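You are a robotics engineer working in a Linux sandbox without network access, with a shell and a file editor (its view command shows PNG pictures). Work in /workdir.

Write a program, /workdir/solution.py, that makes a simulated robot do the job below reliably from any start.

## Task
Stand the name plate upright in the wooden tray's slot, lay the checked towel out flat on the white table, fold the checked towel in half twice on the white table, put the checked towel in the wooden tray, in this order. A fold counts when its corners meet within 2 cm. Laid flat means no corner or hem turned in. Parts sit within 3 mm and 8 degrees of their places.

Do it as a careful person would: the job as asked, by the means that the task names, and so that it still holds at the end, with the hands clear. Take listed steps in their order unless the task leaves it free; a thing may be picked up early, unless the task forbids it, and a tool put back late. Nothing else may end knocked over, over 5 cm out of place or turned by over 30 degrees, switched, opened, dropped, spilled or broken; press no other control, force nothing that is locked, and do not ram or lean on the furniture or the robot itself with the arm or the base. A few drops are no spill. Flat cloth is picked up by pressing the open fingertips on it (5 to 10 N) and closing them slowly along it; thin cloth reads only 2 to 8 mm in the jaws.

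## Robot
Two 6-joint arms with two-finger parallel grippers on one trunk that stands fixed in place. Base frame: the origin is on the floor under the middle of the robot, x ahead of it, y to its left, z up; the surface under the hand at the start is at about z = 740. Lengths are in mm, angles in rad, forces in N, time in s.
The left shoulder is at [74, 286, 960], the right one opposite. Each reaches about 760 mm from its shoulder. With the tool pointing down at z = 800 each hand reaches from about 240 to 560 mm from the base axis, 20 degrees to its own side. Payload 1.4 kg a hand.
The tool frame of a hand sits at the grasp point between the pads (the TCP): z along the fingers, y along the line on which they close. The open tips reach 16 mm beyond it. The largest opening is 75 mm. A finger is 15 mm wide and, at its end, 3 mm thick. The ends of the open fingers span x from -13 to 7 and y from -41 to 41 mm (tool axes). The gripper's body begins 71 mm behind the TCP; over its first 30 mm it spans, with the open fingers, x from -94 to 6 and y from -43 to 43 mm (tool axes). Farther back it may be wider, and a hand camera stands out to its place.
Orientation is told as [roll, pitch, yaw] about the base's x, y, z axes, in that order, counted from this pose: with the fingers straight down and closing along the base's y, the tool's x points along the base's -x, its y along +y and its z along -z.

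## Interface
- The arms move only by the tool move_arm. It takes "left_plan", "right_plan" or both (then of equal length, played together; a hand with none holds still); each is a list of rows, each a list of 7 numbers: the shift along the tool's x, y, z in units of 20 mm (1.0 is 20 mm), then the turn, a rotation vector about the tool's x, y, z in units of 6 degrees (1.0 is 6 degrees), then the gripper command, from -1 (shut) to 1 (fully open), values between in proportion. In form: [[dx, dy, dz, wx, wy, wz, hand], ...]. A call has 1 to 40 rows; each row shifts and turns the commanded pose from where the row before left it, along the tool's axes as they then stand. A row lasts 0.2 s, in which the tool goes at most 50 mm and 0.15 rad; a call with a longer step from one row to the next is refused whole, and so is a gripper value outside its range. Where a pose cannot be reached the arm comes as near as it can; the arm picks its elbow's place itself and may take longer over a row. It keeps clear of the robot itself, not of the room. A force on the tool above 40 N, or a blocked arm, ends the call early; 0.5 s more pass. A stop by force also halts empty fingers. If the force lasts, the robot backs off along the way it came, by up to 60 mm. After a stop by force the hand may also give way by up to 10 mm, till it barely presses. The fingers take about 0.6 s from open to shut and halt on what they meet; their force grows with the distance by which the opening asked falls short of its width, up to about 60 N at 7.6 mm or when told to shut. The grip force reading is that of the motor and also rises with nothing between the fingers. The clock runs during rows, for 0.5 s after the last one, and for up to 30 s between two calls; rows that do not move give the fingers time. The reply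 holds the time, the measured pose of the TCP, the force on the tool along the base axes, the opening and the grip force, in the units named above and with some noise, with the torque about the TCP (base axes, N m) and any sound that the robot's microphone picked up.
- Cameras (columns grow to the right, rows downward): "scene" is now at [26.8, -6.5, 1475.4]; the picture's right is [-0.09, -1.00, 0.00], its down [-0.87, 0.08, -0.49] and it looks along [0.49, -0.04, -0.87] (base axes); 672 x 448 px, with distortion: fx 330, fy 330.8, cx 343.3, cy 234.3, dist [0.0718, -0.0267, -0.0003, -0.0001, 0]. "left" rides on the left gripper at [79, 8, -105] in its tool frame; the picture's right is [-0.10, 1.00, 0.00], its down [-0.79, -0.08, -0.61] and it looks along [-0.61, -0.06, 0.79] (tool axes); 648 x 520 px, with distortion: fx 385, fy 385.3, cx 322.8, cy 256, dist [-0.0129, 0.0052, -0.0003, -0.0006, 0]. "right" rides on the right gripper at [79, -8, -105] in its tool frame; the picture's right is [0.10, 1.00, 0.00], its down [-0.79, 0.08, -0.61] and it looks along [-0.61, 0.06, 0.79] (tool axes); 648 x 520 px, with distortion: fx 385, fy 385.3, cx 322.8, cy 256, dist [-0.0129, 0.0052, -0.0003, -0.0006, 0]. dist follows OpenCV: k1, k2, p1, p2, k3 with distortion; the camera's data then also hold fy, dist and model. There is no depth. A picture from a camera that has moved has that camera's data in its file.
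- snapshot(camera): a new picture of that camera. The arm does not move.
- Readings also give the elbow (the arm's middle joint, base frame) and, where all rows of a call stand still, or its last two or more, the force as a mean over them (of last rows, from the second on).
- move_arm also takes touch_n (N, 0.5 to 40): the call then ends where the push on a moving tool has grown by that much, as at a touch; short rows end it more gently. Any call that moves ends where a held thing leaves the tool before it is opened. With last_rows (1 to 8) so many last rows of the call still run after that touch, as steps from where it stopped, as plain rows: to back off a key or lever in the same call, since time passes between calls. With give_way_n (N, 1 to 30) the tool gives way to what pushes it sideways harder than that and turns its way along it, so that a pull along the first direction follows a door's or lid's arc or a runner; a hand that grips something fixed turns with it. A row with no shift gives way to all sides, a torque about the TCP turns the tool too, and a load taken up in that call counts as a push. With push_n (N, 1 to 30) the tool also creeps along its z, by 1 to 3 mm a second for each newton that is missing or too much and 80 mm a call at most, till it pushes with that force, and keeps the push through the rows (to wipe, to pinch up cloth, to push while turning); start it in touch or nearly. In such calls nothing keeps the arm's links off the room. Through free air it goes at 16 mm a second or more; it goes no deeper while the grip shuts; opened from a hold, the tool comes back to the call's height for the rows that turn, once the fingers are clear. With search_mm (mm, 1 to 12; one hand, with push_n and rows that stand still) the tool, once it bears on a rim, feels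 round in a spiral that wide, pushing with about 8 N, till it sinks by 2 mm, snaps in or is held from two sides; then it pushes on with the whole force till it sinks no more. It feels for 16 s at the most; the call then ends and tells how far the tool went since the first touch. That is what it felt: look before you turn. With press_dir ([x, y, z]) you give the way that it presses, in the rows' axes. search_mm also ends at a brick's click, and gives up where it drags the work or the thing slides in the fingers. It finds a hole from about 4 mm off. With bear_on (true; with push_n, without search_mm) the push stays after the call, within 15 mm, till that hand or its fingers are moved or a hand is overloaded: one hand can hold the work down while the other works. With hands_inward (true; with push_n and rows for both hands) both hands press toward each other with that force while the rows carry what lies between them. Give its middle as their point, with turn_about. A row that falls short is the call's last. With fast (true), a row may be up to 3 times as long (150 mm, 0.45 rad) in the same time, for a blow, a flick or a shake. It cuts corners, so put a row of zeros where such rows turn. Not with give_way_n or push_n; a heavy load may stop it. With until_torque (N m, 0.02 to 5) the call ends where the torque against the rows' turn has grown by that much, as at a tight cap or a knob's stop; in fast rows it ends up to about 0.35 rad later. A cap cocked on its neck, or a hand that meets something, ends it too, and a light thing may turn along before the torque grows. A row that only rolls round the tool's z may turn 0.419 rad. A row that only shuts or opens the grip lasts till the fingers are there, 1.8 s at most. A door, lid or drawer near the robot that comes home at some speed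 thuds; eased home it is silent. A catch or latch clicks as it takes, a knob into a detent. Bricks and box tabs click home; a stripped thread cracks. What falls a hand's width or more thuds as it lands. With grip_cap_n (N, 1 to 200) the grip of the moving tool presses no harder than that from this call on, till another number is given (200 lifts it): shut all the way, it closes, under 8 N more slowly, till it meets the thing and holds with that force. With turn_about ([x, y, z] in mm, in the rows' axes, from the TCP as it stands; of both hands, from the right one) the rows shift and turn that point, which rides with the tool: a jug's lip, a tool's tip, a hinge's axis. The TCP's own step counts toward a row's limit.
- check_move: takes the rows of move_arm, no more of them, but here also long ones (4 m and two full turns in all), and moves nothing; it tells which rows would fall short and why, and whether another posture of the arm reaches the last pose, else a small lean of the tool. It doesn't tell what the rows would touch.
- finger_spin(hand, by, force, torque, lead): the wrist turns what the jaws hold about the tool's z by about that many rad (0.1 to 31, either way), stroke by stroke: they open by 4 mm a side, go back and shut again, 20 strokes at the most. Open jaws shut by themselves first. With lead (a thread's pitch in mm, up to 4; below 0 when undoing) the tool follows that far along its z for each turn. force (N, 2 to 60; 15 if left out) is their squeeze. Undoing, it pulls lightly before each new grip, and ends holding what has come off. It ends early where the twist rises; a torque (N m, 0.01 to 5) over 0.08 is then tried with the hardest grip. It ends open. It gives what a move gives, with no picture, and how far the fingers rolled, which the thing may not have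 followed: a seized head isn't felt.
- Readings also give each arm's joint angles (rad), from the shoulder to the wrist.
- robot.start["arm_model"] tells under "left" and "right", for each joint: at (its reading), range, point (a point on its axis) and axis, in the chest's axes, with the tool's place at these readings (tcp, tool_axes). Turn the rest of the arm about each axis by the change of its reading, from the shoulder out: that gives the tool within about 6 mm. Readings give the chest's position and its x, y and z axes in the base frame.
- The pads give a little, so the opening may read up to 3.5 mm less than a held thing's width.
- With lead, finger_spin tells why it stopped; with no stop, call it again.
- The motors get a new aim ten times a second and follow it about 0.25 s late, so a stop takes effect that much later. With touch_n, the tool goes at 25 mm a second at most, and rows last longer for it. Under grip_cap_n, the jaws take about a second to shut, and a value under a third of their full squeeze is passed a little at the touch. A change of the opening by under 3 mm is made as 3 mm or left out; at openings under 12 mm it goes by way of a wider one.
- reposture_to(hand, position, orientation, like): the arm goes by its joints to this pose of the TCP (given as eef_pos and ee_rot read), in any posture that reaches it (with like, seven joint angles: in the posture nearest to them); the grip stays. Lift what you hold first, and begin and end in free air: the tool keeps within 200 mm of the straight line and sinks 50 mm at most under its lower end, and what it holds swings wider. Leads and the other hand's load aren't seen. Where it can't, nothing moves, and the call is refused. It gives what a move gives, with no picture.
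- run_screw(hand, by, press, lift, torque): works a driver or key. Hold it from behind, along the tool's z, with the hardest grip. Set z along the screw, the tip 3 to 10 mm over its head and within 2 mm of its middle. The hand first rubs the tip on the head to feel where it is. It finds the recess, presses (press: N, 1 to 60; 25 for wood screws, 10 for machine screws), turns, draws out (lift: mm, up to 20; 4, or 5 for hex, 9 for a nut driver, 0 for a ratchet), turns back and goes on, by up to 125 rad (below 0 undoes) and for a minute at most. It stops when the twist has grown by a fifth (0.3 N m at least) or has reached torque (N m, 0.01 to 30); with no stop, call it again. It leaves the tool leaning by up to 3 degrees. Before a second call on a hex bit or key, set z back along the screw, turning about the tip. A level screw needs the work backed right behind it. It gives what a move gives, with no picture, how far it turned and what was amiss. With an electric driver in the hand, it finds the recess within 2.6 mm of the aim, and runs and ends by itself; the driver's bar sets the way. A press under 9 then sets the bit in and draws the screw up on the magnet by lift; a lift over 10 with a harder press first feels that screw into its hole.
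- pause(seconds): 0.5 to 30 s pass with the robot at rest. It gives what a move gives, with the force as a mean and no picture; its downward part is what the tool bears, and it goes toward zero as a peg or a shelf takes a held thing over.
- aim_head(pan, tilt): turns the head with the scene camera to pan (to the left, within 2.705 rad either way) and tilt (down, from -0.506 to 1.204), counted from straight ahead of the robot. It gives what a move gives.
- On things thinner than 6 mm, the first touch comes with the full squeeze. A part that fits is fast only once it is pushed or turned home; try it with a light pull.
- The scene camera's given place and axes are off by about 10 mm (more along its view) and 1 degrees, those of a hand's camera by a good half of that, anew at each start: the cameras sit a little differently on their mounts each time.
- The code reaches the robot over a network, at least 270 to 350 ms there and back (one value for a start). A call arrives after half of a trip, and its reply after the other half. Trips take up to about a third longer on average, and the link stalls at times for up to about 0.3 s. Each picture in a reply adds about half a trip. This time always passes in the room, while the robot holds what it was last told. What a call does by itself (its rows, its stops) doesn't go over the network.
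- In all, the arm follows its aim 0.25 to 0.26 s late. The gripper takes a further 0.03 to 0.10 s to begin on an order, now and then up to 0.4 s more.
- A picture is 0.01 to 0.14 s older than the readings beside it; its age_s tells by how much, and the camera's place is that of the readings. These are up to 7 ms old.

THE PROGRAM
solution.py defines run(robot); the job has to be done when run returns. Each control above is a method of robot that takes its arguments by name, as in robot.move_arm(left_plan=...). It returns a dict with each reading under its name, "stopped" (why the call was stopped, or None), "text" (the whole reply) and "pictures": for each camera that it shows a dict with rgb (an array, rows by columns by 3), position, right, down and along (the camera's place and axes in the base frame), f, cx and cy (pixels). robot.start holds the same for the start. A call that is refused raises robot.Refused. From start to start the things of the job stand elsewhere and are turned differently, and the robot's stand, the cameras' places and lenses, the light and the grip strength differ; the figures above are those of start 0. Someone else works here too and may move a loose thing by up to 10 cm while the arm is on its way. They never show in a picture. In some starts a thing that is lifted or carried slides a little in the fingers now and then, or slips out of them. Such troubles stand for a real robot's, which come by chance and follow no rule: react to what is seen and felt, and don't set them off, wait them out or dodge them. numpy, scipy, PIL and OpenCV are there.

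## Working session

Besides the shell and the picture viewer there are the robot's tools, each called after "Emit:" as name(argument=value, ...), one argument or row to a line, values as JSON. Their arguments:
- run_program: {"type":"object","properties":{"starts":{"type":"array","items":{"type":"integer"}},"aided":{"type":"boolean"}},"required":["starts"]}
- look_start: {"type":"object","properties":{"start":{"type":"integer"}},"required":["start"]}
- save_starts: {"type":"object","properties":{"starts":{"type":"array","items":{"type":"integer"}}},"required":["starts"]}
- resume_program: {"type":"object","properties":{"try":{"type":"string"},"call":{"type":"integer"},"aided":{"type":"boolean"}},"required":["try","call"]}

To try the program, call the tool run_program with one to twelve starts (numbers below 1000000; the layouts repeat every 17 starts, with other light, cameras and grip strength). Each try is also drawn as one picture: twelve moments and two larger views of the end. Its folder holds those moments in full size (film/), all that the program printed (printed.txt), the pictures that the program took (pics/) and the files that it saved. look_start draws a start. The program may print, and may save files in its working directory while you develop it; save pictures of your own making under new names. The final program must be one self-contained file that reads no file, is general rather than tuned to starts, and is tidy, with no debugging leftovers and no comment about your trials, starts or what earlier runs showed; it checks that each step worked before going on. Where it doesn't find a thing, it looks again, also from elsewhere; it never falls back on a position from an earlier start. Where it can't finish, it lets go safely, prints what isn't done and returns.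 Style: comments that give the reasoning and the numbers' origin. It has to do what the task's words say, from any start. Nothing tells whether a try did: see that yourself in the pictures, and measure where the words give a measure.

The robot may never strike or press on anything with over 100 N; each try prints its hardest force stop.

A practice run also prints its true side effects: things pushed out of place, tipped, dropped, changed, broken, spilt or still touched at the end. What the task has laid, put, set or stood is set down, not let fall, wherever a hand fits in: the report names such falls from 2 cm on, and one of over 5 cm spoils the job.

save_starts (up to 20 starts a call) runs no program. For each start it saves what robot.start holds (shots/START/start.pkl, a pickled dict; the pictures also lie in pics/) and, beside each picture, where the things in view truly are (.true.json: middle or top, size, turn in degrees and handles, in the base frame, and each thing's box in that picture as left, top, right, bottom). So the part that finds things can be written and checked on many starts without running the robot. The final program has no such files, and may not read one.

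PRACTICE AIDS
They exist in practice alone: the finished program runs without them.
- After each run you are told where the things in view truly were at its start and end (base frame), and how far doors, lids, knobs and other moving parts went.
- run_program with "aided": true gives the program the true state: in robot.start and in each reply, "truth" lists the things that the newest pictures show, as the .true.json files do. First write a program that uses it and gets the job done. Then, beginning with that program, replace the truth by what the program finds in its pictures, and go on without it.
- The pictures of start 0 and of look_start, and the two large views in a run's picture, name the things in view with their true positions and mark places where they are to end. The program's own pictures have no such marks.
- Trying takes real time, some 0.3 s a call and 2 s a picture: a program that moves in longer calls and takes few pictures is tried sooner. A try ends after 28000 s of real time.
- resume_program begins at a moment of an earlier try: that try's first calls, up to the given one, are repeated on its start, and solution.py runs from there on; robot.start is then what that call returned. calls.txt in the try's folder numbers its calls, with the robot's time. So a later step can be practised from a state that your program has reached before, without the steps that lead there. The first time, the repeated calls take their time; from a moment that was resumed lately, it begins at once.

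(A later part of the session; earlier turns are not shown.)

Emit:
run_program(
  starts=[69,70,72,74,75,76,78,79,81,82,83,94],
  aided=true,
)

```text
start 69: the program ran to its end; ended at 643 s after 292 calls; force stops 0; side effects: none; picture: runs/151_start69/film.png
truly, at the start (base frame, mm): name plate middle [319.0, -364.0, 768.0], turned -89.0 degrees; checked towel middle [547.0, 238.0, 759.0], its own corners [[508.0, 245.0, 741.0], [439.0, 164.0, 770.0], [545.0, 144.0, 741.0], [708.0, 287.0, 741.0]], 30% lying open; white table top [580.0, -55.0, 740.0], turned -90.0 degrees; linen tray top [570.0, -420.0, 746.0], turned -90.0 degrees; wooden tray middle [561.0, -420.0, 755.0], turned -90.0 degrees
truly, at the end (base frame, mm): name plate middle [416.0, -421.0, 774.0], turned -90.0 degrees; checked towel middle [553.0, -427.0, 750.0], its own corners [[656.0, -352.0, 748.0], [659.0, -354.0, 747.0], [667.0, -368.0, 750.0], [664.0, -368.0, 747.0]], 26% lying open; white table top [580.0, -55.0, 740.0], turned -90.0 degrees; linen tray top [570.0, -420.0, 746.0], turned -90.0 degrees; wooden tray middle [561.0, -420.0, 755.0], turned -90.0 degrees
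642.7 ['Done: the name plate stands in the slot, and the towel lies in the tray, folded twice.'] ['gaps [3, 4, 17, 16, 19, 14]']

start 70: the program ran to its end; ended at 655 s after 288 calls; force stops 2, the hardest at 40 N; side effects: none; picture: runs/151_start70/film.png
truly, at the start (base frame, mm): name plate middle [257.0, -493.0, 768.0], turned -78.0 degrees; checked towel middle [447.0, 238.0, 759.0], its own corners [[408.0, 245.0, 741.0], [339.0, 164.0, 770.0], [445.0, 144.0, 741.0], [608.0, 287.0, 741.0]], 30% lying open; white table top [480.0, -55.0, 740.0], turned -90.0 degrees; linen tray top [470.0, -420.0, 746.0], turned -90.0 degrees; wooden tray middle [461.0, -420.0, 755.0], turned -90.0 degrees
truly, at the end (base frame, mm): name plate middle [316.0, -420.0, 774.0], turned -90.0 degrees; checked towel middle [459.0, -426.0, 750.0], its own corners [[553.0, -348.0, 751.0], [555.0, -349.0, 750.0], [570.0, -356.0, 750.0], [567.0, -356.0, 747.0]], 26% lying open; white table top [480.0, -55.0, 740.0], turned -90.0 degrees; linen tray top [470.0, -420.0, 746.0], turned -90.0 degrees; wooden tray middle [461.0, -420.0, 755.0], turned -90.0 degrees
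654.0 ['Done: the name plate stands in the slot, and the towel lies in the tray, folded twice.'] ['gaps [2, 4, 16, 16, 18, 14]']

start 72: the program ran to its end; ended at 699 s after 333 calls; force stops 1, the hardest at 40 N; side effects: none; picture: runs/151_start72/film.png
truly, at the start (base frame, mm): name plate middle [249.0, -356.0, 768.0], turned -122.0 degrees; checked towel middle [447.0, 388.0, 759.0], its own corners [[408.0, 395.0, 741.0], [339.0, 314.0, 770.0], [445.0, 294.0, 741.0], [608.0, 437.0, 741.0]], 30% lying open; white table top [480.0, 95.0, 740.0], turned -90.0 degrees; linen tray top [470.0, -270.0, 746.0], turned -90.0 degrees; wooden tray middle [461.0, -270.0, 755.0], turned -90.0 degrees
truly, at the end (base frame, mm): name plate middle [316.0, -270.0, 774.0], turned -90.0 degrees; checked towel middle [464.0, -280.0, 750.0], its own corners [[554.0, -198.0, 754.0], [558.0, -197.0, 751.0], [565.0, -199.0, 751.0], [563.0, -200.0, 747.0]], 26% lying open; white table top [480.0, 95.0, 740.0], turned -90.0 degrees; linen tray top [470.0, -270.0, 746.0], turned -90.0 degrees; wooden tray middle [461.0, -270.0, 755.0], turned -90.0 degrees
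698.5 ["Not done: put it in the tray (Trouble('the towel is not in the tray'))."] ['gaps [3, 5, 7, 8, 9, 7]']

start 74: the program ran to its end; ended at 635 s after 290 calls; force stops 0; side effects: none; picture: runs/151_start74/film.png
truly, at the start (base frame, mm): name plate middle [207.0, -370.0, 768.0], turned -91.0 degrees; checked towel middle [447.0, 288.0, 759.0], its own corners [[408.0, 295.0, 741.0], [339.0, 214.0, 770.0], [445.0, 194.0, 741.0], [608.0, 337.0, 741.0]], 30% lying open; white table top [480.0, -5.0, 740.0], turned -90.0 degrees; linen tray top [470.0, -370.0, 746.0], turned -90.0 degrees; wooden tray middle [461.0, -370.0, 755.0], turned -90.0 degrees
truly, at the end (base frame, mm): name plate middle [316.0, -369.0, 774.0], turned -90.0 degrees; checked towel middle [452.0, -381.0, 751.0], its own corners [[541.0, -298.0, 752.0], [544.0, -297.0, 750.0], [557.0, -301.0, 750.0], [554.0, -301.0, 747.0]], 26% lying open; white table top [480.0, -5.0, 740.0], turned -90.0 degrees; linen tray top [470.0, -370.0, 746.0], turned -90.0 degrees; wooden tray middle [461.0, -370.0, 755.0], turned -90.0 degrees
634.6 ['Done: the name plate stands in the slot, and the towel lies in the tray, folded twice.'] ['gaps [3, 4, 14, 13, 16, 11]']

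start 75: the program ran to its end; ended at 677 s after 308 calls; force stops 0; side effects: none; picture: runs/151_start75/film.png
truly, at the start (base frame, mm): name plate middle [358.0, -180.0, 768.0], turned -115.0 degrees; checked towel middle [547.0, 388.0, 759.0], its own corners [[508.0, 395.0, 741.0], [439.0, 314.0, 770.0], [545.0, 294.0, 741.0], [708.0, 437.0, 741.0]], 30% lying open; white table top [580.0, 95.0, 740.0], turned -90.0 degrees; linen tray top [570.0, -270.0, 746.0], turned -90.0 degrees; wooden tray middle [561.0, -270.0, 755.0], turned -90.0 degrees
truly, at the end (base frame, mm): name plate middle [416.0, -271.0, 774.0], turned -90.0 degrees; checked towel middle [420.0, 65.0, 744.0], its own corners [[519.0, 136.0, 751.0], [509.0, 141.0, 752.0], [531.0, 140.0, 743.0], [526.0, 141.0, 741.0]], 26% lying open; white table top [580.0, 95.0, 740.0], turned -90.0 degrees; linen tray top [570.0, -270.0, 746.0], turned -90.0 degrees
677.2 ["Not done: put it in the tray (Trouble('the towel is not in the tray'))."] ['gaps [11, 4, 13, 24, 15, 21]']

start 76: the program ran to its end; ended at 738 s after 331 calls; force stops 1, the hardest at 40 N; side effects: none; picture: runs/151_start76/film.png
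truly, at the start (base frame, mm): name plate middle [329.0, -442.0, 768.0], turned -107.0 degrees; checked towel middle [497.0, 188.0, 759.0], its own corners [[458.0, 195.0, 741.0], [389.0, 114.0, 770.0], [495.0, 94.0, 741.0], [658.0, 237.0, 741.0]], 30% lying open; white table top [530.0, -105.0, 740.0], turned -90.0 degrees; linen tray top [520.0, -470.0, 746.0], turned -90.0 degrees; wooden tray middle [511.0, -470.0, 755.0], turned -90.0 degrees
truly, at the end (base frame, mm): name plate middle [366.0, -469.0, 774.0], turned -90.0 degrees; checked towel middle [508.0, -472.0, 750.0], its own corners [[610.0, -399.0, 750.0], [610.0, -394.0, 747.0], [625.0, -414.0, 749.0], [618.0, -413.0, 747.0]], 27% lying open; white table top [530.0, -105.0, 740.0], turned -90.0 degrees; linen tray top [520.0, -470.0, 746.0], turned -90.0 degrees; wooden tray middle [511.0, -470.0, 755.0], turned -90.0 degrees
737.9 ["Not done: put it in the tray (Trouble('the towel is not in the tray'))."] ['gaps [5, 7, 20, 27, 22, 25]']

start 78: the program ran to its end; ended at 569 s after 245 calls; force stops 0; side effects: linen towel is still touched; picture: runs/151_start78/film.png
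truly, at the start (base frame, mm): name plate middle [228.0, -358.0, 768.0], turned -73.0 degrees; checked towel middle [397.0, 388.0, 759.0], its own corners [[358.0, 395.0, 741.0], [289.0, 314.0, 770.0], [395.0, 294.0, 741.0], [558.0, 437.0, 741.0]], 30% lying open; white table top [430.0, 95.0, 740.0], turned -90.0 degrees; linen tray top [420.0, -270.0, 746.0], turned -90.0 degrees; wooden tray middle [411.0, -270.0, 755.0], turned -90.0 degrees
truly, at the end (base frame, mm): name plate middle [266.0, -270.0, 774.0], turned -90.0 degrees; checked towel middle [319.0, 444.0, 803.0], its own corners [[376.0, 381.0, 741.0], [392.0, 240.0, 753.0], [401.0, 489.0, 757.0], [251.0, 545.0, 891.0]], 30% lying open; white table top [430.0, 95.0, 740.0], turned -90.0 degrees; linen tray top [420.0, -270.0, 746.0], turned -90.0 degrees; wooden tray middle [411.0, -270.0, 755.0], turned -90.0 degrees
568.5 ["Not done: lay the towel out flat, fold it once, fold it again, put it in the tray (Trouble('time'))."] []

start 79: the program ran to its end; ended at 657 s after 298 calls; force stops 2, the hardest at 40 N; side effects: none; picture: runs/151_start79/film.png
truly, at the start (base frame, mm): name plate middle [181.0, -220.0, 768.0], turned -94.0 degrees; checked towel middle [397.0, 388.0, 759.0], its own corners [[358.0, 395.0, 741.0], [289.0, 314.0, 770.0], [395.0, 294.0, 741.0], [558.0, 437.0, 741.0]], 30% lying open; white table top [430.0, 95.0, 740.0], turned -90.0 degrees; linen tray top [420.0, -270.0, 746.0], turned -90.0 degrees; wooden tray middle [411.0, -270.0, 755.0], turned -90.0 degrees
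truly, at the end (base frame, mm): name plate middle [266.0, -271.0, 774.0], turned -90.0 degrees; checked towel middle [410.0, -281.0, 752.0], its own corners [[503.0, -202.0, 752.0], [503.0, -201.0, 748.0], [524.0, -216.0, 750.0], [520.0, -217.0, 748.0]], 25% lying open; white table top [430.0, 95.0, 740.0], turned -90.0 degrees; linen tray top [420.0, -270.0, 746.0], turned -90.0 degrees; wooden tray middle [411.0, -270.0, 755.0], turned -90.0 degrees
656.5 ['Done: the name plate stands in the slot, and the towel lies in the tray, folded twice.'] ['gaps [4, 4, 23, 25, 25, 23]']

start 81: the program ran to its end; ended at 744 s after 322 calls; force stops 1, the hardest at 40 N; side effects: none; picture: runs/151_start81/film.png
truly, at the start (base frame, mm): name plate middle [269.0, -336.0, 768.0], turned -80.0 degrees; checked towel middle [447.0, 388.0, 759.0], its own corners [[408.0, 395.0, 741.0], [339.0, 314.0, 770.0], [445.0, 294.0, 741.0], [608.0, 437.0, 741.0]], 30% lying open; white table top [480.0, 95.0, 740.0], turned -90.0 degrees; linen tray top [470.0, -270.0, 746.0], turned -90.0 degrees; wooden tray middle [461.0, -270.0, 755.0], turned -90.0 degrees
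truly, at the end (base frame, mm): name plate middle [316.0, -269.0, 774.0], turned -90.0 degrees; checked towel middle [424.0, 91.0, 746.0], its own corners [[331.0, 178.0, 742.0], [341.0, 184.0, 741.0], [327.0, 177.0, 743.0], [320.0, 140.0, 748.0]], 26% lying open; white table top [480.0, 95.0, 740.0], turned -90.0 degrees; linen tray top [470.0, -270.0, 746.0], turned -90.0 degrees; wooden tray middle [461.0, -270.0, 755.0], turned -90.0 degrees
744.0 ["Not done: put it in the tray (Trouble('the towel is not in the tray'))."] ['gaps [11, 37, 40, 15, 4, 49]']

start 82: the program ran to its end; ended at 660 s after 293 calls; force stops 1, the hardest at 40 N; side effects: none; picture: runs/151_start82/film.png
truly, at the start (base frame, mm): name plate middle [335.0, -290.0, 768.0], turned -83.0 degrees; checked towel middle [547.0, 338.0, 759.0], its own corners [[508.0, 345.0, 741.0], [439.0, 264.0, 770.0], [545.0, 244.0, 741.0], [708.0, 387.0, 741.0]], 30% lying open; white table top [580.0, 45.0, 740.0], turned -90.0 degrees; linen tray top [570.0, -320.0, 746.0], turned -90.0 degrees
truly, at the end (base frame, mm): name plate middle [417.0, -321.0, 774.0], turned -90.0 degrees; checked towel middle [559.0, -323.0, 750.0], its own corners [[659.0, -239.0, 749.0], [662.0, -240.0, 747.0], [665.0, -257.0, 750.0], [661.0, -256.0, 747.0]], 27% lying open; white table top [580.0, 45.0, 740.0], turned -90.0 degrees; linen tray top [570.0, -320.0, 746.0], turned -90.0 degrees; wooden tray middle [561.0, -320.0, 755.0], turned -90.0 degrees
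659.6 ['Done: the name plate stands in the slot, and the towel lies in the tray, folded twice.'] ['gaps [3, 5, 17, 17, 19, 16]']

start 83: the program ran to its end; ended at 612 s after 282 calls; force stops 0; side effects: none; picture: runs/151_start83/film.png
truly, at the start (base frame, mm): name plate middle [215.0, -257.0, 768.0], turned -102.0 degrees; checked towel middle [447.0, 338.0, 759.0], its own corners [[408.0, 345.0, 741.0], [339.0, 264.0, 770.0], [445.0, 244.0, 741.0], [608.0, 387.0, 741.0]], 30% lying open; white table top [480.0, 45.0, 740.0], turned -90.0 degrees; linen tray top [470.0, -320.0, 746.0], turned -90.0 degrees; wooden tray middle [461.0, -320.0, 755.0], turned -90.0 degrees
truly, at the end (base frame, mm): name plate middle [317.0, -321.0, 774.0], turned -90.0 degrees; checked towel middle [461.0, -330.0, 750.0], its own corners [[554.0, -247.0, 749.0], [557.0, -248.0, 747.0], [568.0, -261.0, 750.0], [565.0, -262.0, 747.0]], 26% lying open; white table top [480.0, 45.0, 740.0], turned -90.0 degrees; linen tray top [470.0, -320.0, 746.0], turned -90.0 degrees; wooden tray middle [461.0, -320.0, 755.0], turned -90.0 degrees
611.6 ['Done: the name plate stands in the slot, and the towel lies in the tray, folded twice.'] ['gaps [3, 4, 18, 17, 19, 16]']

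start 94: the program ran to its end; ended at 684 s after 310 calls; force stops 0; side effects: none; picture: runs/151_start94/film.png
truly, at the start (base frame, mm): name plate middle [276.0, -302.0, 768.0], turned -74.0 degrees; checked towel middle [497.0, 288.0, 759.0], its own corners [[458.0, 295.0, 741.0], [389.0, 214.0, 770.0], [495.0, 194.0, 741.0], [658.0, 337.0, 741.0]], 30% lying open; white table top [530.0, -5.0, 740.0], turned -90.0 degrees; linen tray top [520.0, -370.0, 746.0], turned -90.0 degrees; wooden tray middle [511.0, -370.0, 755.0], turned -90.0 degrees
truly, at the end (base frame, mm): name plate middle [367.0, -371.0, 774.0], turned -90.0 degrees; checked towel middle [428.0, 104.0, 745.0], its own corners [[331.0, 181.0, 747.0], [321.0, 172.0, 747.0], [331.0, 191.0, 744.0], [338.0, 186.0, 741.0]], 27% lying open; white table top [530.0, -5.0, 740.0], turned -90.0 degrees; linen tray top [520.0, -370.0, 746.0], turned -90.0 degrees; wooden tray middle [511.0, -370.0, 755.0], turned -90.0 degrees
683.9 ["Not done: put it in the tray (Trouble('the towel is not in the tray'))."] ['gaps [13, 9, 10, 21, 10, 22]']
```

```bash
cd /workdir; wc -l src/*.py; cat src/m_fold.py
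```

```text
   391 src/a_core.py
   163 src/b_tray.py
   154 src/c_plate.py
   295 src/d_towel.py
   107 src/dev.py
   330 src/j_job.py
   299 src/k_cloth.py
   303 src/l_flat.py
   469 src/m_fold.py
    25 src/n_main.py
  2536 total


# ---------------------------------------------------------------- steps 3 and 4: folding, and into the tray

FOLDED = {1: vec(437, 157), 2: vec(216, 165)}      # as measured: each fold's bend takes up a few mm
PLAY = {1: vec(20, 20), 2: vec(13, 18)}            # beyond this, the outline tells that the corners don't meet
HALF = FOLDED[1][1] / 2
LAYER = 1.15                        # the cloth's thickness, as felt
STACK = 2 * LAYER + 2               # a leaning fingertip on two layers: it touches with its edge
BITE = 39.0                         # less than two checks of cloth slide under the finger instead of rising
GAP = 11.0                          # the outer finger comes down this far beyond the hems
HOLD = vec(24, 31)                  # from the end and from the hems: corners over 30 mm from a grip droop and get tucked under
RAISED = vec(13, 4)                 # along and across: the upper half shows this far off, being higher and not yet stretched out
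FINGER = 2.7                        # its thickness, as it lies slanting
ENTRY_MM = 66.0                     # jaws that take in the lifted end, top and bottom
SHORT = 10                          # the upper half can be drawn on, but not pushed back
SKEW = 82                           # of the fingers to the towel's length, in degrees: the wrist's roll ends near 90


def upright(tip, yaw, lean=0.0, tilt=vec(0, 0, 0)):
    """The pose with the fingertips at tip; lean is in degrees, and tilt swings the fingertips along it by its length."""
    R = rot(np.cross(tilt, UP)) @ tool_down(yaw, np.radians(lean))
    return tip - TIP * R[:, 2], R


class End(namedtuple("End", "corner length width")):
    """An end of the towel, once folded: its open corner, and the directions along the towel and across it."""

    def at(self, length, width, height):
        return at_height(self.corner + length * self.length + width * self.width, TABLE_Z + height)

    def side_on(self, turn, dip, skew):
        """The axes of a hand that holds the open corner by its faces. Its fingers lie skew to the towel's length and dip
        toward what was the underside; turn takes the end from lying through hanging (90) to lying turned over. In degrees."""
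        turn, dip, skew = np.radians((turn, dip, skew))
        z, x = self.width * np.sin(skew) + self.length * np.cos(skew), self.length * np.sin(skew) - self.width * np.cos(skew)
        return rot(turn * np.cross(UP, self.length)) @ rot(dip * np.cross(UP, z)) @ np.c_[x, np.cross(z, x), z]


class Folding(ClothHands):
    """The first fold is made by lifting the towel by the fold line. A pinch doesn't take several layers surely, and
    layers that are pushed up into a tent shift by 12 mm unless a fold joins them. So from then on the hand on the
    tray's side holds the towel by its faces, and the other one lifts the edge for it."""

    def __init__(self, station):
        super().__init__(station)
        self.hand, self.helper, self.side = station.near, OTHER[station.near], SIDE[station.near]
        self.folds, self.creased = 0, False
        self.tents = self.stows = 0                # tries so far
        self.shift = vec(0, 0)    # from the scene camera's view to the helper's, in the middle of the table
        self.offset = np.zeros(3)  # from the helper's view to that of the other hand, as it lies side on
        self.toward = 0.0         # the heading of the folded towel's length: its outline doesn't tell the two ends apart

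    def run(self):
        """Looks, does the next step, and looks again. A fold that went wrong is undone by laying the towel out anew."""
        restarts = 0
        for _ in range(30):
            if self.body.now['time'] > V.get('end', 1e9): break
            try:
                if self.folds == 0:
                    if V.get('once') and self.creased: break
                    self.first_fold(Flattening(self.station).run())
                    continue
                top = self.look()
                if self.folds == 2 and self.stowed(top):
                    return
                frame = self.packet(top)
                if frame is None:
                    self.folds, restarts = 0, restarts + 1
                    if restarts > V.get('restarts', 2):
                        break
                elif self.folds == 1:
                    if self.place_strip(frame):
                        self.second_fold(frame) if self.creased else self.crease(frame, top)
                elif self.turn_packet(frame):
                    self.stow(top, frame)
            except Lost as lost:
                blame(lost)
                self.put_down()
                V['lost'] = V.get('lost', 0) + 1
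                if V['lost'] >= V.get('once', 99): break
        raise Trouble("the towel is not in the tray" if self.folds == 2 else "the towel is not folded twice")

    def packet(self, top):
        """The folded towel's frame, with x along its length; None if its size is wrong."""
        sheets = top.sheets()
        if not sheets:
            return None
        frame, size = sheets[0].outline()
        if size[0] < size[1]:
            frame, size = frame + (0, 0, np.pi / 2), size[::-1]
        frame[2] = self.toward + wrap(frame[2] - self.toward, np.pi)
        dev_fold(self.body, frame, size, 'packet%d' % self.folds)
        return frame if (np.abs(size - FOLDED[self.folds]) < PLAY[self.folds]).all() else None

    def slide(self, frame, goal, places, width):
        """Moves the towel from frame to goal under fingertips that press on these places of it. Cloth
        holds better on cloth than on the table, so the layers stay as they are."""
        body, ways = self.body, {}
        steps = [frame + s * (goal - frame) for s in np.linspace(0, 1, 7)]
        for hand, place in places.items():
            ahead = self.azimuth(hand, out_of(steps[3], place))
            yaw = ahead - steps[3][2] + (0 if width else wrap(steps[3][2] + np.pi / 2 - ahead, np.pi))
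            ways[hand] = [body.arm[hand].reach(at_height(out_of(step, place), TABLE_Z + 3), yaw + step[2], 0.0, True, 40)
                          for step in steps]
            if not all(ways[hand]):
                raise OutOfReach
        pressed = {h: [self.pressed(h, *pose, 6) for pose in way] for h, way in ways.items()}
        self.hover({h: way[0] for h, way in ways.items()}, 45, opening(width))
        body.move({h: [(way[0][0] + 12 * UP, way[0][1]), pressed[h][0]] for h, way in ways.items()}, step=9, rest=1)
        if width:                # it takes both fingertips to turn the towel with one hand
            self.level(places)
        body.move({h: [(p, R @ way[0][1].T @ body.aim(h)[1]) for p, R in way] for h, way in pressed.items()}, step=12)
        body.move({h: (way[-1][0] + 60 * UP, way[-1][1]) for h, way in ways.items()}, step=14)
        self.toward = frame[2] + 0.7 * (goal[2] - frame[2])       # the fingertips slip by about a quarter of the turn

    def take_edge(self, pose, out, layers, bite, give, heel=0.0):
        """pose: where the helper's inner finger pins all layers. The outer one comes along the table and pushes their edges
        up against it, into a tent. Till they have all begun to rise, the hand rolls so that this finger stays down.
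        The outer finger's friction bends the arm by give, which is made up for; heel, in degrees, puts more load on
        the inner one. Returns how far the pin skidded."""
        body, hand, wide, (p, axes) = self.body, self.helper, bite + GAP, pose

        def roll(width):
            return rot(np.arcsin(layers * LAYER / (max(width, bite) + 3)) * np.cross(UP, out))

        def at(height):
            return {hand: jaw_pose(p + TIP * axes[:, 2] + height * UP, roll(wide) @ axes, out, wide)}

        body.move(at(25), step=15, grip=opening(wide), rest=1)
        self.press(at(0), 2.5)
        aim, R = body.aim(hand)
        pin, R = aim - jaw_pose(np.zeros(3), R, out, wide)[0], rot(np.radians(heel) * np.cross(out, UP)) @ roll(wide).T @ R
        stroke = [(*jaw_pose(pin - give * out, roll(width) @ R, out, width), opening(width)) for width in np.r_[wide:3:-5, 0, 0, 0]]
        if body.play({hand: stroke}):
            body.jaws([hand], -1.0, rows=2)
        skid = body.tip(hand) - body.aim(hand)[0] - TIP * R[:, 2]
        print("#%d edge" % body.robot.n, body.width(hand), body.tip(hand) - p - TIP * axes[:, 2], skid)
        if body.width(hand) < 0.5:
            raise Lost
        self.holds[hand] = heading(-out) - yaw_of(axes)
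        return body.tip(hand) - p - TIP * axes[:, 2] - 3 * out

    def lay_edge(self, pose, out):
        """Lets go of a tent at that pose. Only the outer finger moves, and the cloth springs after it."""
        body, hand, (p, R) = self.body, self.helper, pose
        body.move({hand: pose}, step=10, rest=1)
        body.play({hand: [(*jaw_pose(p + TIP * R[:, 2], R, out, width), opening(width + body.width(hand)))
                          for width in (0, 5, 10, 15, 20, 24, 24)]})
        self.holds.pop(hand, None)
        body.move({hand: (body.aim(hand)[0] - 45 * R[:, 2] + 15 * UP, R)}, step=12)

    def feel(self, p, R):
        """Side on, the hand lies up to 10 mm higher or lower than reckoned. So it bears on the bare table with its lower
        finger, at the pose that would put that finger's inner face there. Returns how much higher it has to aim."""
        self.body.move({self.hand: [(p + height * UP, R) for height in (45, 30, 18, 9, 0, -8, -PRESS)]}, step=25, rest=2)
        return (self.body.pose(self.hand)[0] - p)[2] - FINGER

    def slip_off(self, out):
        """Lets go with the fingers lying along the cloth: the upper one lifts, and the lower one draws out from under it."""
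        body, hand, stroke = self.body, self.hand, []
        p, R = body.aim(hand)
        for width, back in ((6, 0), (12, 0), (12, 0), (12, 8), (12, 16), (12, 24), (12, 32), (12, 40)):
            axes = rot(np.radians(0.3 * back) * np.cross(out, UP)) @ R         # steeper, or the wrist would meet the stand
            stroke.append((*jaw_pose(p + TIP * R[:, 2] + back * (out + 0.25 * UP), axes, UP, width), opening(width + 3)))
        self.holds.pop(hand, None)
        body.play({hand: stroke})
        body.move({hand: (stroke[-1][0] + vec(0, 40 * self.side, 70), stroke[-1][1])}, step=20)

    def slip_under(self, way):
        """The lower finger goes under the lifted towel. If its tip meets the table it jams, and tries again higher up."""
        for higher in (0, 5):
            if not self.body.move({self.hand: [(p + higher * UP, R) for p, R in way]}, step=10, rest=1):
                return
        raise Lost

    def pat(self, spots, layers):
        """The helper presses a ridge flat at these spots, with its fingertips in line with it."""
        body, hand, way = self.body, self.helper, []
        for spot in spots:
            if self.within_reach({hand: spot}):
                p, R = self.pinch_pose(hand, spot)
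                way += [(p + (layers * LAYER + height) * UP, R) for height in (24, -12, -12, 24)]
        if way:
            self.hover({hand: way[0]}, 25, opening(32))
            body.move({hand: way + [(way[-1][0] + 25 * UP, way[-1][1])]}, step=12)

    # ---- the first fold

    def first_fold(self, sheet):
        """The hands lift the towel by its middle line. The corners then miss by twice the pinch's error, so each hand
        aims by the stripes that its own camera sees. It pinches 66 mm in: nearer to the hem, the pleat rucks it."""
        body, spots = self.body, line_spots(sheet, TOWEL[1] / 2, 66)
        inked = np.diff(sheet.pattern(vec((10, TOWEL[1] / 2 - 10), (10, TOWEL[1] / 2 + 10))))[0] * CHECK / 2
        shifts, views = self.match(spots, sheet.top)
        for hand in HANDS:
            spot = shifted(spots[hand], shifts[hand])
            frame, sides = np.r_[spot.point, spot.closing], np.sort(np.sin(spot.inward - spot.closing) * vec(-10, 50))
            flanks = vec(*(views[hand].stripe(frame, (x - 40, sides[0]), (x + 40, sides[1])) - inked for x in (-45, 45)))
            print("   flanks", wrap(flanks, 40))
            off = np.angle(np.exp(1j * np.pi * flanks / CHECK).sum()) * CHECK / np.pi
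            spots[hand] = shifted(spot, off * along(spot.closing)[:2] - (3, 0))      # the lay-down leaves the upper half 5 mm wider
        self.pinch(spots, 2.5)
        span = norm(body.tip("left") - body.tip("right")) + 12
        self.lay_doubled(TOWEL[1] / 2, span, 1, max(self.room()[0] + 195, 480), -self.side * 60)
        self.folds, self.toward, self.creased = 1, -self.side * np.pi / 2, False

    def crease(self, frame, top):
        """A fold that isn't pressed stands up by a check, and that flange would kink in the second fold."""
        spots = [Spot(out_of(frame, (x, self.side * (FOLDED[1][1] / 2 - 9))), frame[2], frame[2] + self.side * np.pi / 2)
                 for x in np.linspace(-180, 180, 6)]
        self.shift = self.match({self.helper: spots[2]}, top)[0][self.helper]
        self.pat([shifted(spot, self.shift) for spot in spots], 2)
        self.creased = True

    # ---- the second fold

    def place_strip(self, frame):
        """Brings the end on the tray's side to where both hands reach it all the way over. Returns whether it is there already."""
        (near, right), (_, left) = self.station.table
        heading_ = -self.side * np.radians(102)
        corner = vec(max(394, near + 105), -self.side * min(10, (left if self.side < 0 else -right) - 452), heading_)
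        goal = np.r_[out_of(corner, FOLDED[1] / 2 * (1, self.side)), heading_]
        if np.abs((frame - goal) / (18, 22, 0.07)).max() < 1:
            return True
        self.slide(frame, goal, {self.hand: (-135, 0), self.helper: (115, 0)}, 0)

    def corner(self, view, end, outward, closed, reach, grazing=False):
        """Where the open or the closed corner shows, along and across that end, which faces along the towel's length
        (outward = 1) or against it."""
        width, side = FOLDED[1][1] * closed, self.side * (1 if closed else -1)
        frame = np.r_[end.at(0, width, 0)[:2], heading(end.length)]
        box = view.extent(frame, *np.sort([vec(-45, -45) - reach / 2, vec(8, 8) + reach] * vec(outward, side), 0), grazing)
        if box is None:
            raise Lost
        return vec(box[int(outward > 0), 0], self.side * box[int(side > 0), 1] + width)

    def sight(self, end):
        """Each hand finds the open corner with its own camera. The one that lies side on sees it at a grazing
        angle, where its height matters, so it looks with a fingertip on the table."""
        body, hand, helper = self.body, self.hand, self.helper
        self.hover({helper: self.helper_pose(end, end.at(20, 40, 70))}, 0, opening(42))
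< truncated 48 characters >), end, -1, False, 30)
        end, self.offset = end._replace(corner=end.at(*seen, 0)), np.zeros(3)
        beside, (p, R) = self.lying(end, -16, -28, 0), self.helper_pose(end, end.at(BITE, 58, STACK), lean=-10)
        self.hover({hand: beside, helper: (p - 65 * UP, R)}, 110, opening(ENTRY_MM))        # its way leads over the name plate
        height, view = self.feel(*beside), body.look(hand)
        view.p = view.p - height * UP
        body.move({hand: (beside[0] + (height + 28) * UP, beside[1])}, step=15)
        view = Top(view, self.station.table, self.station.tray)
        self.offset = end.at(*self.corner(view, end, -1, False, 30, grazing=True), height) - end.at(0, 0, 0)
        print("   end", seen, vec(end.length, end.width, UP) @ self.offset)
        if np.abs(seen).max() > 34 or norm(self.offset) > 30:
            raise Lost
        return end

    def red_check(self, top, end):
        """The frame of a red check near the far end's open corner, with x along the towel."""
        reds = top.reds()
        places = (reds - end.corner[:2]) @ vec(end.length, end.width)[:, :2].T
        sheets = top.sheets(reds[(np.abs(places - (-60, HALF)) < 130).all(1)])
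        if not sheets or len(sheets[0].members) < 5:
            raise Lost
        frames = sheets[0].frames(sheets[0].on_cloth)
        frame = frames[np.linalg.norm(frames[:, :2] - end.at(-70, 60, 0)[:2], axis=1).argmin()]
        return np.r_[frame[:2], heading(end.length) + wrap(frame[2] - heading(end.length), np.pi / 2)]

    def helper_pose(self, end, tip, tilt=0, lean=0):
        """The helper's pose with its jaws closing along the towel's length. It leans away from the robot, and tilts
        away from its shoulder, as wished or as far as its reach needs."""
        grid = cells((0, -3), (15, 6)).reshape(-1, 2) * 5
        for angle, leaning in grid[np.argsort(((grid - (tilt, lean)) ** 2) @ (1 if tilt else 99, 2), kind="stable")]:
            pose = upright(tip, heading(end.width), leaning, -np.radians(angle) * end.length)
            spare = 0 if tilt else 45 * UP - 40 * end.length        # to come down from above with the jaws open
            if all(self.body.arm[self.helper].fits(pose[0] + off, pose[1], 0.12) for off in (0, spare)):
                return pose
        raise OutOfReach

    def hand_pose(self, end, tip, turn, skew=SKEW, width=4, dip=35):
        """The pose of the hand that holds the faces, with its lower fingertip at tip. Near the table it dips,
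        for its body's sake."""
        grid = cells((-6, -3), (7, 8)).reshape(-1, 2) * 3
        cos = np.cos(np.radians(turn))
        for more, askew in grid[np.argsort((grid ** 2) @ (1, 2), kind="stable")]:
            R = end.side_on(turn, dip * np.sign(cos) * abs(cos) ** 0.6 + more, skew + askew)
            pose = jaw_pose(tip + self.offset * (1, 1, max(cos, 0)), R, UP, width * abs(cos))
            if self.body.arm[self.hand].fits(*pose, 0.12):
                return pose
        raise OutOfReach

    def lying(self, end, length, width, height, gap=ENTRY_MM, skew=70):
        """The same before the turn. The flatter the finger, the less it pushes the hems; the wider the jaws, the flatter it can lie."""
        return self.hand_pose(end, end.at(length, width, height), 0, skew, gap, 35 - 9 * gap / ENTRY_MM)

    def second_fold(self, frame):
        """Both hands turn one end over onto the other. No open corner hangs free meanwhile: one that
        does gets tucked under as it lands."""
        end = End(at_height(out_of(frame, -FOLDED[1] / 2 * (1, self.side)) + self.shift, 0),
                  along(frame[2]), along(frame[2] + self.side * np.pi / 2))
        try:
            end, holds = self.take_end(self.sight(end))
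        except Lost:
            if self.hand in self.holds:
                self.slip_off(-end.width)
            raise
        self.land(self.turn_over(end, holds), holds)

    def take_end(self, end):
        """The helper lifts the end near its open side, and the other hand slips a finger into the arch that this makes.
        Then the helper lets go, and takes the closed side in a tent. Returns the end, and both grips' places on it."""
        body, hand, helper = self.body, self.hand, self.helper
        p, R = self.helper_pose(end, end.at(BITE, 58, STACK), lean=-10)
        skid = self.take_edge((p, R), -end.length, 2, BITE, 14) @ end.length
        p, end = p + skid * end.length, end._replace(corner=end.at(skid, 0, 0))
        body.move({helper: (p + 62 * UP + 14 * end.length, R)}, step=10)
        self.slip_under([self.lying(end, 70, width, height) for width, height in ((-30, 16), (-24, 7), (38, 7))])    # the arch's top
        dev_see(body, hand, end, 'under')
        self.lay_edge((p + 36 * UP + 4 * end.length, R), -end.length)
        self.hover({helper: self.helper_pose(end, end.at(20, 145, 60))}, 0, opening(42))
        dev_see(body, hand, end, 'lying')
        body.move({hand: self.lying(end, *HOLD, 6, ENTRY_MM, SKEW)}, step=8)       # going outward, it irons the lower layer
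        dev_see(body, hand, end, 'slid')
        if body.play({hand: [(*self.lying(end, *HOLD, 7, width + 3, SKEW), opening(width)) for width in np.r_[ENTRY_MM - 8:0:-8, 0, 0, 0]]}):
            body.jaws([hand], -1.0, rows=3)
        self.holds[hand] = 0.0
        dev_see(body, hand, end, 'faces')
        if body.width(hand) < 0.5:
            raise Lost
        end = end._replace(corner=end.at(-3, 12, 0))         # the arch has drawn the hems in
        hold = vec(end.length, end.width) @ (body.tip(hand) - self.offset - end.corner)
        bite = BITE + 5                                      # the fold stiffens this side
        tent = self.corner(self.look_from(helper), end, -1, True, 24) + (bite, -33)
        print("   hold", hold, tent)
        pose = self.helper_pose(end, end.at(*tent, STACK))
        body.move({helper: (pose[0] + 50 * UP, pose[1])}, step=20)
        self.tents += 1
        self.take_edge(pose, -end.length, 2, bite, 14, heel=(1.3, 0.4)[self.tents % 2])     # if it slid under the pin, more of it
        return end, {hand: hold, helper: tent}

    def carry_end(self, end, holds, way, step):
        """way: how far along the towel the open corner's hold is, its height, by how much it is turned, and the helper's tilt."""
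        body, goals, (hold, tent) = self.body, {self.hand: [], self.helper: []}, holds.values()
        for length, height, turn, tilt in way:
            foot = (tent - hold)[0] * along(np.radians(turn))        # what is farther from the end hangs lower
            goals[self.hand].append(self.hand_pose(end, end.at(length, hold[1], height), turn))
            goals[self.helper].append(self.helper_pose(end, end.at(length + foot[0], tent[1] - 3, height - foot[1]), tilt))
        stopped = body.move(goals, step=step)
        print("   w", [body.width(hand) for hand in HANDS], stopped)
        if stopped:
            raise Lost

    def turn_over(self, end, holds):
        """The hands don't reach across the whole length, so they first drag the other end toward them. It then stays
        where the scene camera sees it, and the checks of both halves tell how to bring the corners together. Returns that end."""
        inset, shift = holds[self.hand][0], at_height(self.shift, 0)
        self.carry_end(end, holds, [(inset, 28, 12, 5), (inset - 8, 80, 38, 15)], 10)
        self.carry_end(end, holds, [(inset - 50, 165, 58, 30), (inset - 110, 225, 72, 40)], 16)
        top, end = self.look_from("scene"), end._replace(corner=end.at(190, 0, 0) - shift)
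        check = self.red_check(top, end)
        end = End(end.corner, along(check[2]), along(check[2] + self.side * np.pi / 2))
        seen = into(check, end.at(*self.corner(top, end, 1, False, 50), 0))
        offset = (np.floor(seen / CHECK) + 0.5) * CHECK
        corner = out_of(check, offset)
        end = end._replace(corner=at_height(corner, 0) + shift)
        print("   lower", seen, offset)
        # A little above the diagonal on which the upper half would hang straight down.
        half = FOLDED[1][0] / 2 - inset
        self.carry_end(end, holds, [(-inset - SHORT - s * half, 14 + s ** 0.7 * (half - 6), 180 - 92 * s ** 0.6, 45 - 10 * (s > 0.2))
                                    for s in (1.1, 0.8, 0.6, 0.42, 0.27, 0.15, 0.06, 0)], 13)
        self.folds = 2
        dev_see(self.body, "scene", end, 'before')
        # Both sides have an even number of checks, so the upper pattern lies one check off the lower one.
        try:
            check = self.red_check(self.look_from("scene"), end)
            miss = wrap(offset + CHECK - into(check, end.at(*RAISED - (SHORT, 0), 0) - shift), 2 * CHECK)
        except Lost:
            miss = vec(0, 0)
        print("   MISS", miss, np.degrees(check[2]))
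        end = end._replace(corner=end.at(-miss[0], -self.side * miss[1], 0))
        self.carry_end(end, holds, [(-inset, 14, 180, 45)], 8)
        return end

    def land(self, end, holds):
        """The tent's outer half is left folded back. The helper strokes it out while the other hand still holds on."""
        body, hand, helper = self.body, self.hand, self.helper
        dev_see(body, hand, end, 'low')
        foot = at_height(body.aim(helper)[0] + TIP * body.aim(helper)[1][:, 2], TABLE_Z + STACK + 6)
        self.lay_edge(self.helper_pose(end, foot, 45), -end.length)
        p, R = self.helper_pose(end, foot)
        body.move({helper: (p + 35 * UP - 14 * end.length, R)}, step=14, grip=-1.0)
        dev_see(body, helper, end, 'flap')
        body.move({helper: [(p + up * UP + on * end.length, R) for on, up in ((-14, 2), (24, 2), (24, -14), (24, 45))]}, step=8)
        dev_see(body, helper, end, 'stroked')
        self.slip_off(-unit(body.aim(hand)[1][:, 2] * (1, 1, 0)))
        dev_see(body, hand, end, 'off')
        self.toward = heading(end.length)

    # ---- into the tray

    def turn_packet(self, frame):
        """Turns the closed side toward the tray, with room for a hand between the two and for the other hand's
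        finger before the second fold. Returns whether the towel lies so already."""
        beside = HALF + max(TRAY_HALF[1] - self.side * self.station.tray[1] + 125, -20)
        goal = vec(max(402, self.room()[0] + 150), -self.side * beside, 0.0)
        if np.abs((frame - goal) / (20, 25, 0.1)).max() < 1:
            return True
        goal[2] = frame[2] - np.clip(1.15 * frame[2], -2, 2)
        # Behind the middle, both fingertips go away from the closed side. Toward it they would push the top layer into a ridge.
        self.slide(frame, goal, {self.nearer_hand(frame + goal): (-38, 0)}, 70)

    def stow(self, top, frame):
        """The helper lifts the second fold a little. The other hand slips a finger under the closed side, takes it by its
        faces and draws the towel in over the rim, low down: layers that hang free fan out."""
        body, tray, hand, helper, side = self.body, self.station.tray, self.hand, self.helper, self.side
        edge = np.r_[out_of(frame, (0, side * HALF)), frame[2] + side * np.pi / 2]
        shifts, views = self.match({hand: Spot(edge[:2], edge[2], frame[2])}, top)
        edge[:2] += shifts[hand]
        box = views[hand].extent(edge, (-50, -35), (30, 35))
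        if box is None:
            raise Lost
        middle, out, ahead = np.r_[out_of(edge, (box[1, 0], 0)), 0], along(edge[2]), along(frame[2])
        dev_fold(body, frame, box[1], 'side')

        # The fingers also point 40 degrees away from the robot, or they wouldn't reach the farthest tray.
        lying = rot(side * np.radians(20) * UP) @ rot(np.radians(50) * np.cross(UP, out)) @ tool_down(frame[2], np.radians(15))

        def pose(point, z, steeper=0, width=0.0):
            """With the lower fingertip at that place."""
            return jaw_pose(at_height(point, z + height), rot(np.radians(steeper) * np.cross(out, UP)) @ lying, -out, width)

        deep, beyond, bite, height = 30, 20, 30, 0.0
        entry, hold = middle - deep * out - 16 * ahead, middle - deep * out + beyond * ahead
        self.hover({hand: pose(entry + (deep + 30) * out, TABLE_Z, 0, OPEN_MM)}, 45, 1.0)
        height = self.feel(*pose(entry + (deep + 30) * out, TABLE_Z, 0, OPEN_MM))
        print("   felt", height)
        body.move({hand: [pose(entry + (deep + back) * out, TABLE_Z + z, 0, OPEN_MM) for back, z in ((30, 20), (80, 45))]}, step=20)
        nose = np.r_[(middle - FOLDED[2][0] / 2 * ahead - 35 * out)[:2], frame[2] + np.pi]
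        self.hover({helper: upright(at_height(out_of(nose, (-12, 0)), TABLE_Z), nose[2] - side * np.pi / 2, 20)}, 45, 1.0)
        box = self.look_from(helper).extent(nose, (-50, -25), (30, 25))
        if box is None:
            raise Lost
        p, R = upright(at_height(out_of(nose, (box[1, 0] - bite, 0)), TABLE_Z + STACK + 2 * LAYER + 1), nose[2] - side * np.pi / 2, 30)
        self.take_edge((p, R), -ahead, 4, bite, 4)
        body.move({helper: (p + 85 * UP + 22 * ahead, R)}, step=10)
        self.slip_under([pose(point, TABLE_Z + 7, 0, OPEN_MM) for point in (entry + (deep + 22) * out, entry, hold)])
        dev_see(body, hand, frame, 'under2')
        self.lay_edge((p + 3 * UP + 4 * ahead, R), -ahead)
        self.station.park([helper])
        if body.play({hand: [(*pose(hold, TABLE_Z + 7, 0, width + 4), opening(width)) for width in np.r_[66:0:-9, 0, 0, 0]]}):
            body.jaws([hand], -1.0, rows=3)
        dev_see(body, hand, frame, 'faces2')
        place, z, steeper = hold[:2], TABLE_Z + 6, 0
        self.stows += 1
        if body.width(hand) > (2.45 if self.stows < 3 else 1.5):      # four layers read 2.9 mm or more, two up to 2.2
            way = [out_of(tray, (beyond - 5, side * y)) for y in (-TRAY_HALF[1] - 80, -60, 0, HALF - deep - 7, HALF - deep + 8)]
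            place, z, steeper = way[4], TRAY_FLOOR + 10, 20
            body.move({hand: [pose(hold, TABLE_Z + 25), pose(way[0], RIM_Z + 30)]}, step=14)
            dev_see(body, hand, tray, 'rim')
            body.move({hand: [pose(way[1], RIM_Z + 30, 5), pose(way[2], RIM_Z + 30, 10), pose(way[3], RIM_Z, 15), pose(place, z, steeper)]}, step=11)
        # The lower finger draws out along the tray's floor and rises before it meets the wall.
        body.play({hand: [(*pose(place + (back * out - 0.6 * up * ahead)[:2], z + up, steeper, width), opening(width + 4)) for width, back, up in
                          ((8, 0, 0), (16, 0, 0), (24, 0, 0), (24, 6, 3), (24, 12, 7), (24, 18, 12), (24, 24, 20), (24, 30, 35), (24, 36, 60))]})
        body.move({hand: (body.aim(hand)[0] + vec(-40, 0, 60), body.aim(hand)[1])}, step=20)

    def stowed(self, top):
        """A quarter of the folded towel's top is red, of which about 7000 mm2 show."""
        inside, outside = reds_in_tray(top.view, self.station.tray)
        dev_fold(self.body, self.station.tray, vec(inside, outside), 'stowed?')
        return inside > 3500 and outside < 400 and not top.cloth.any()
```

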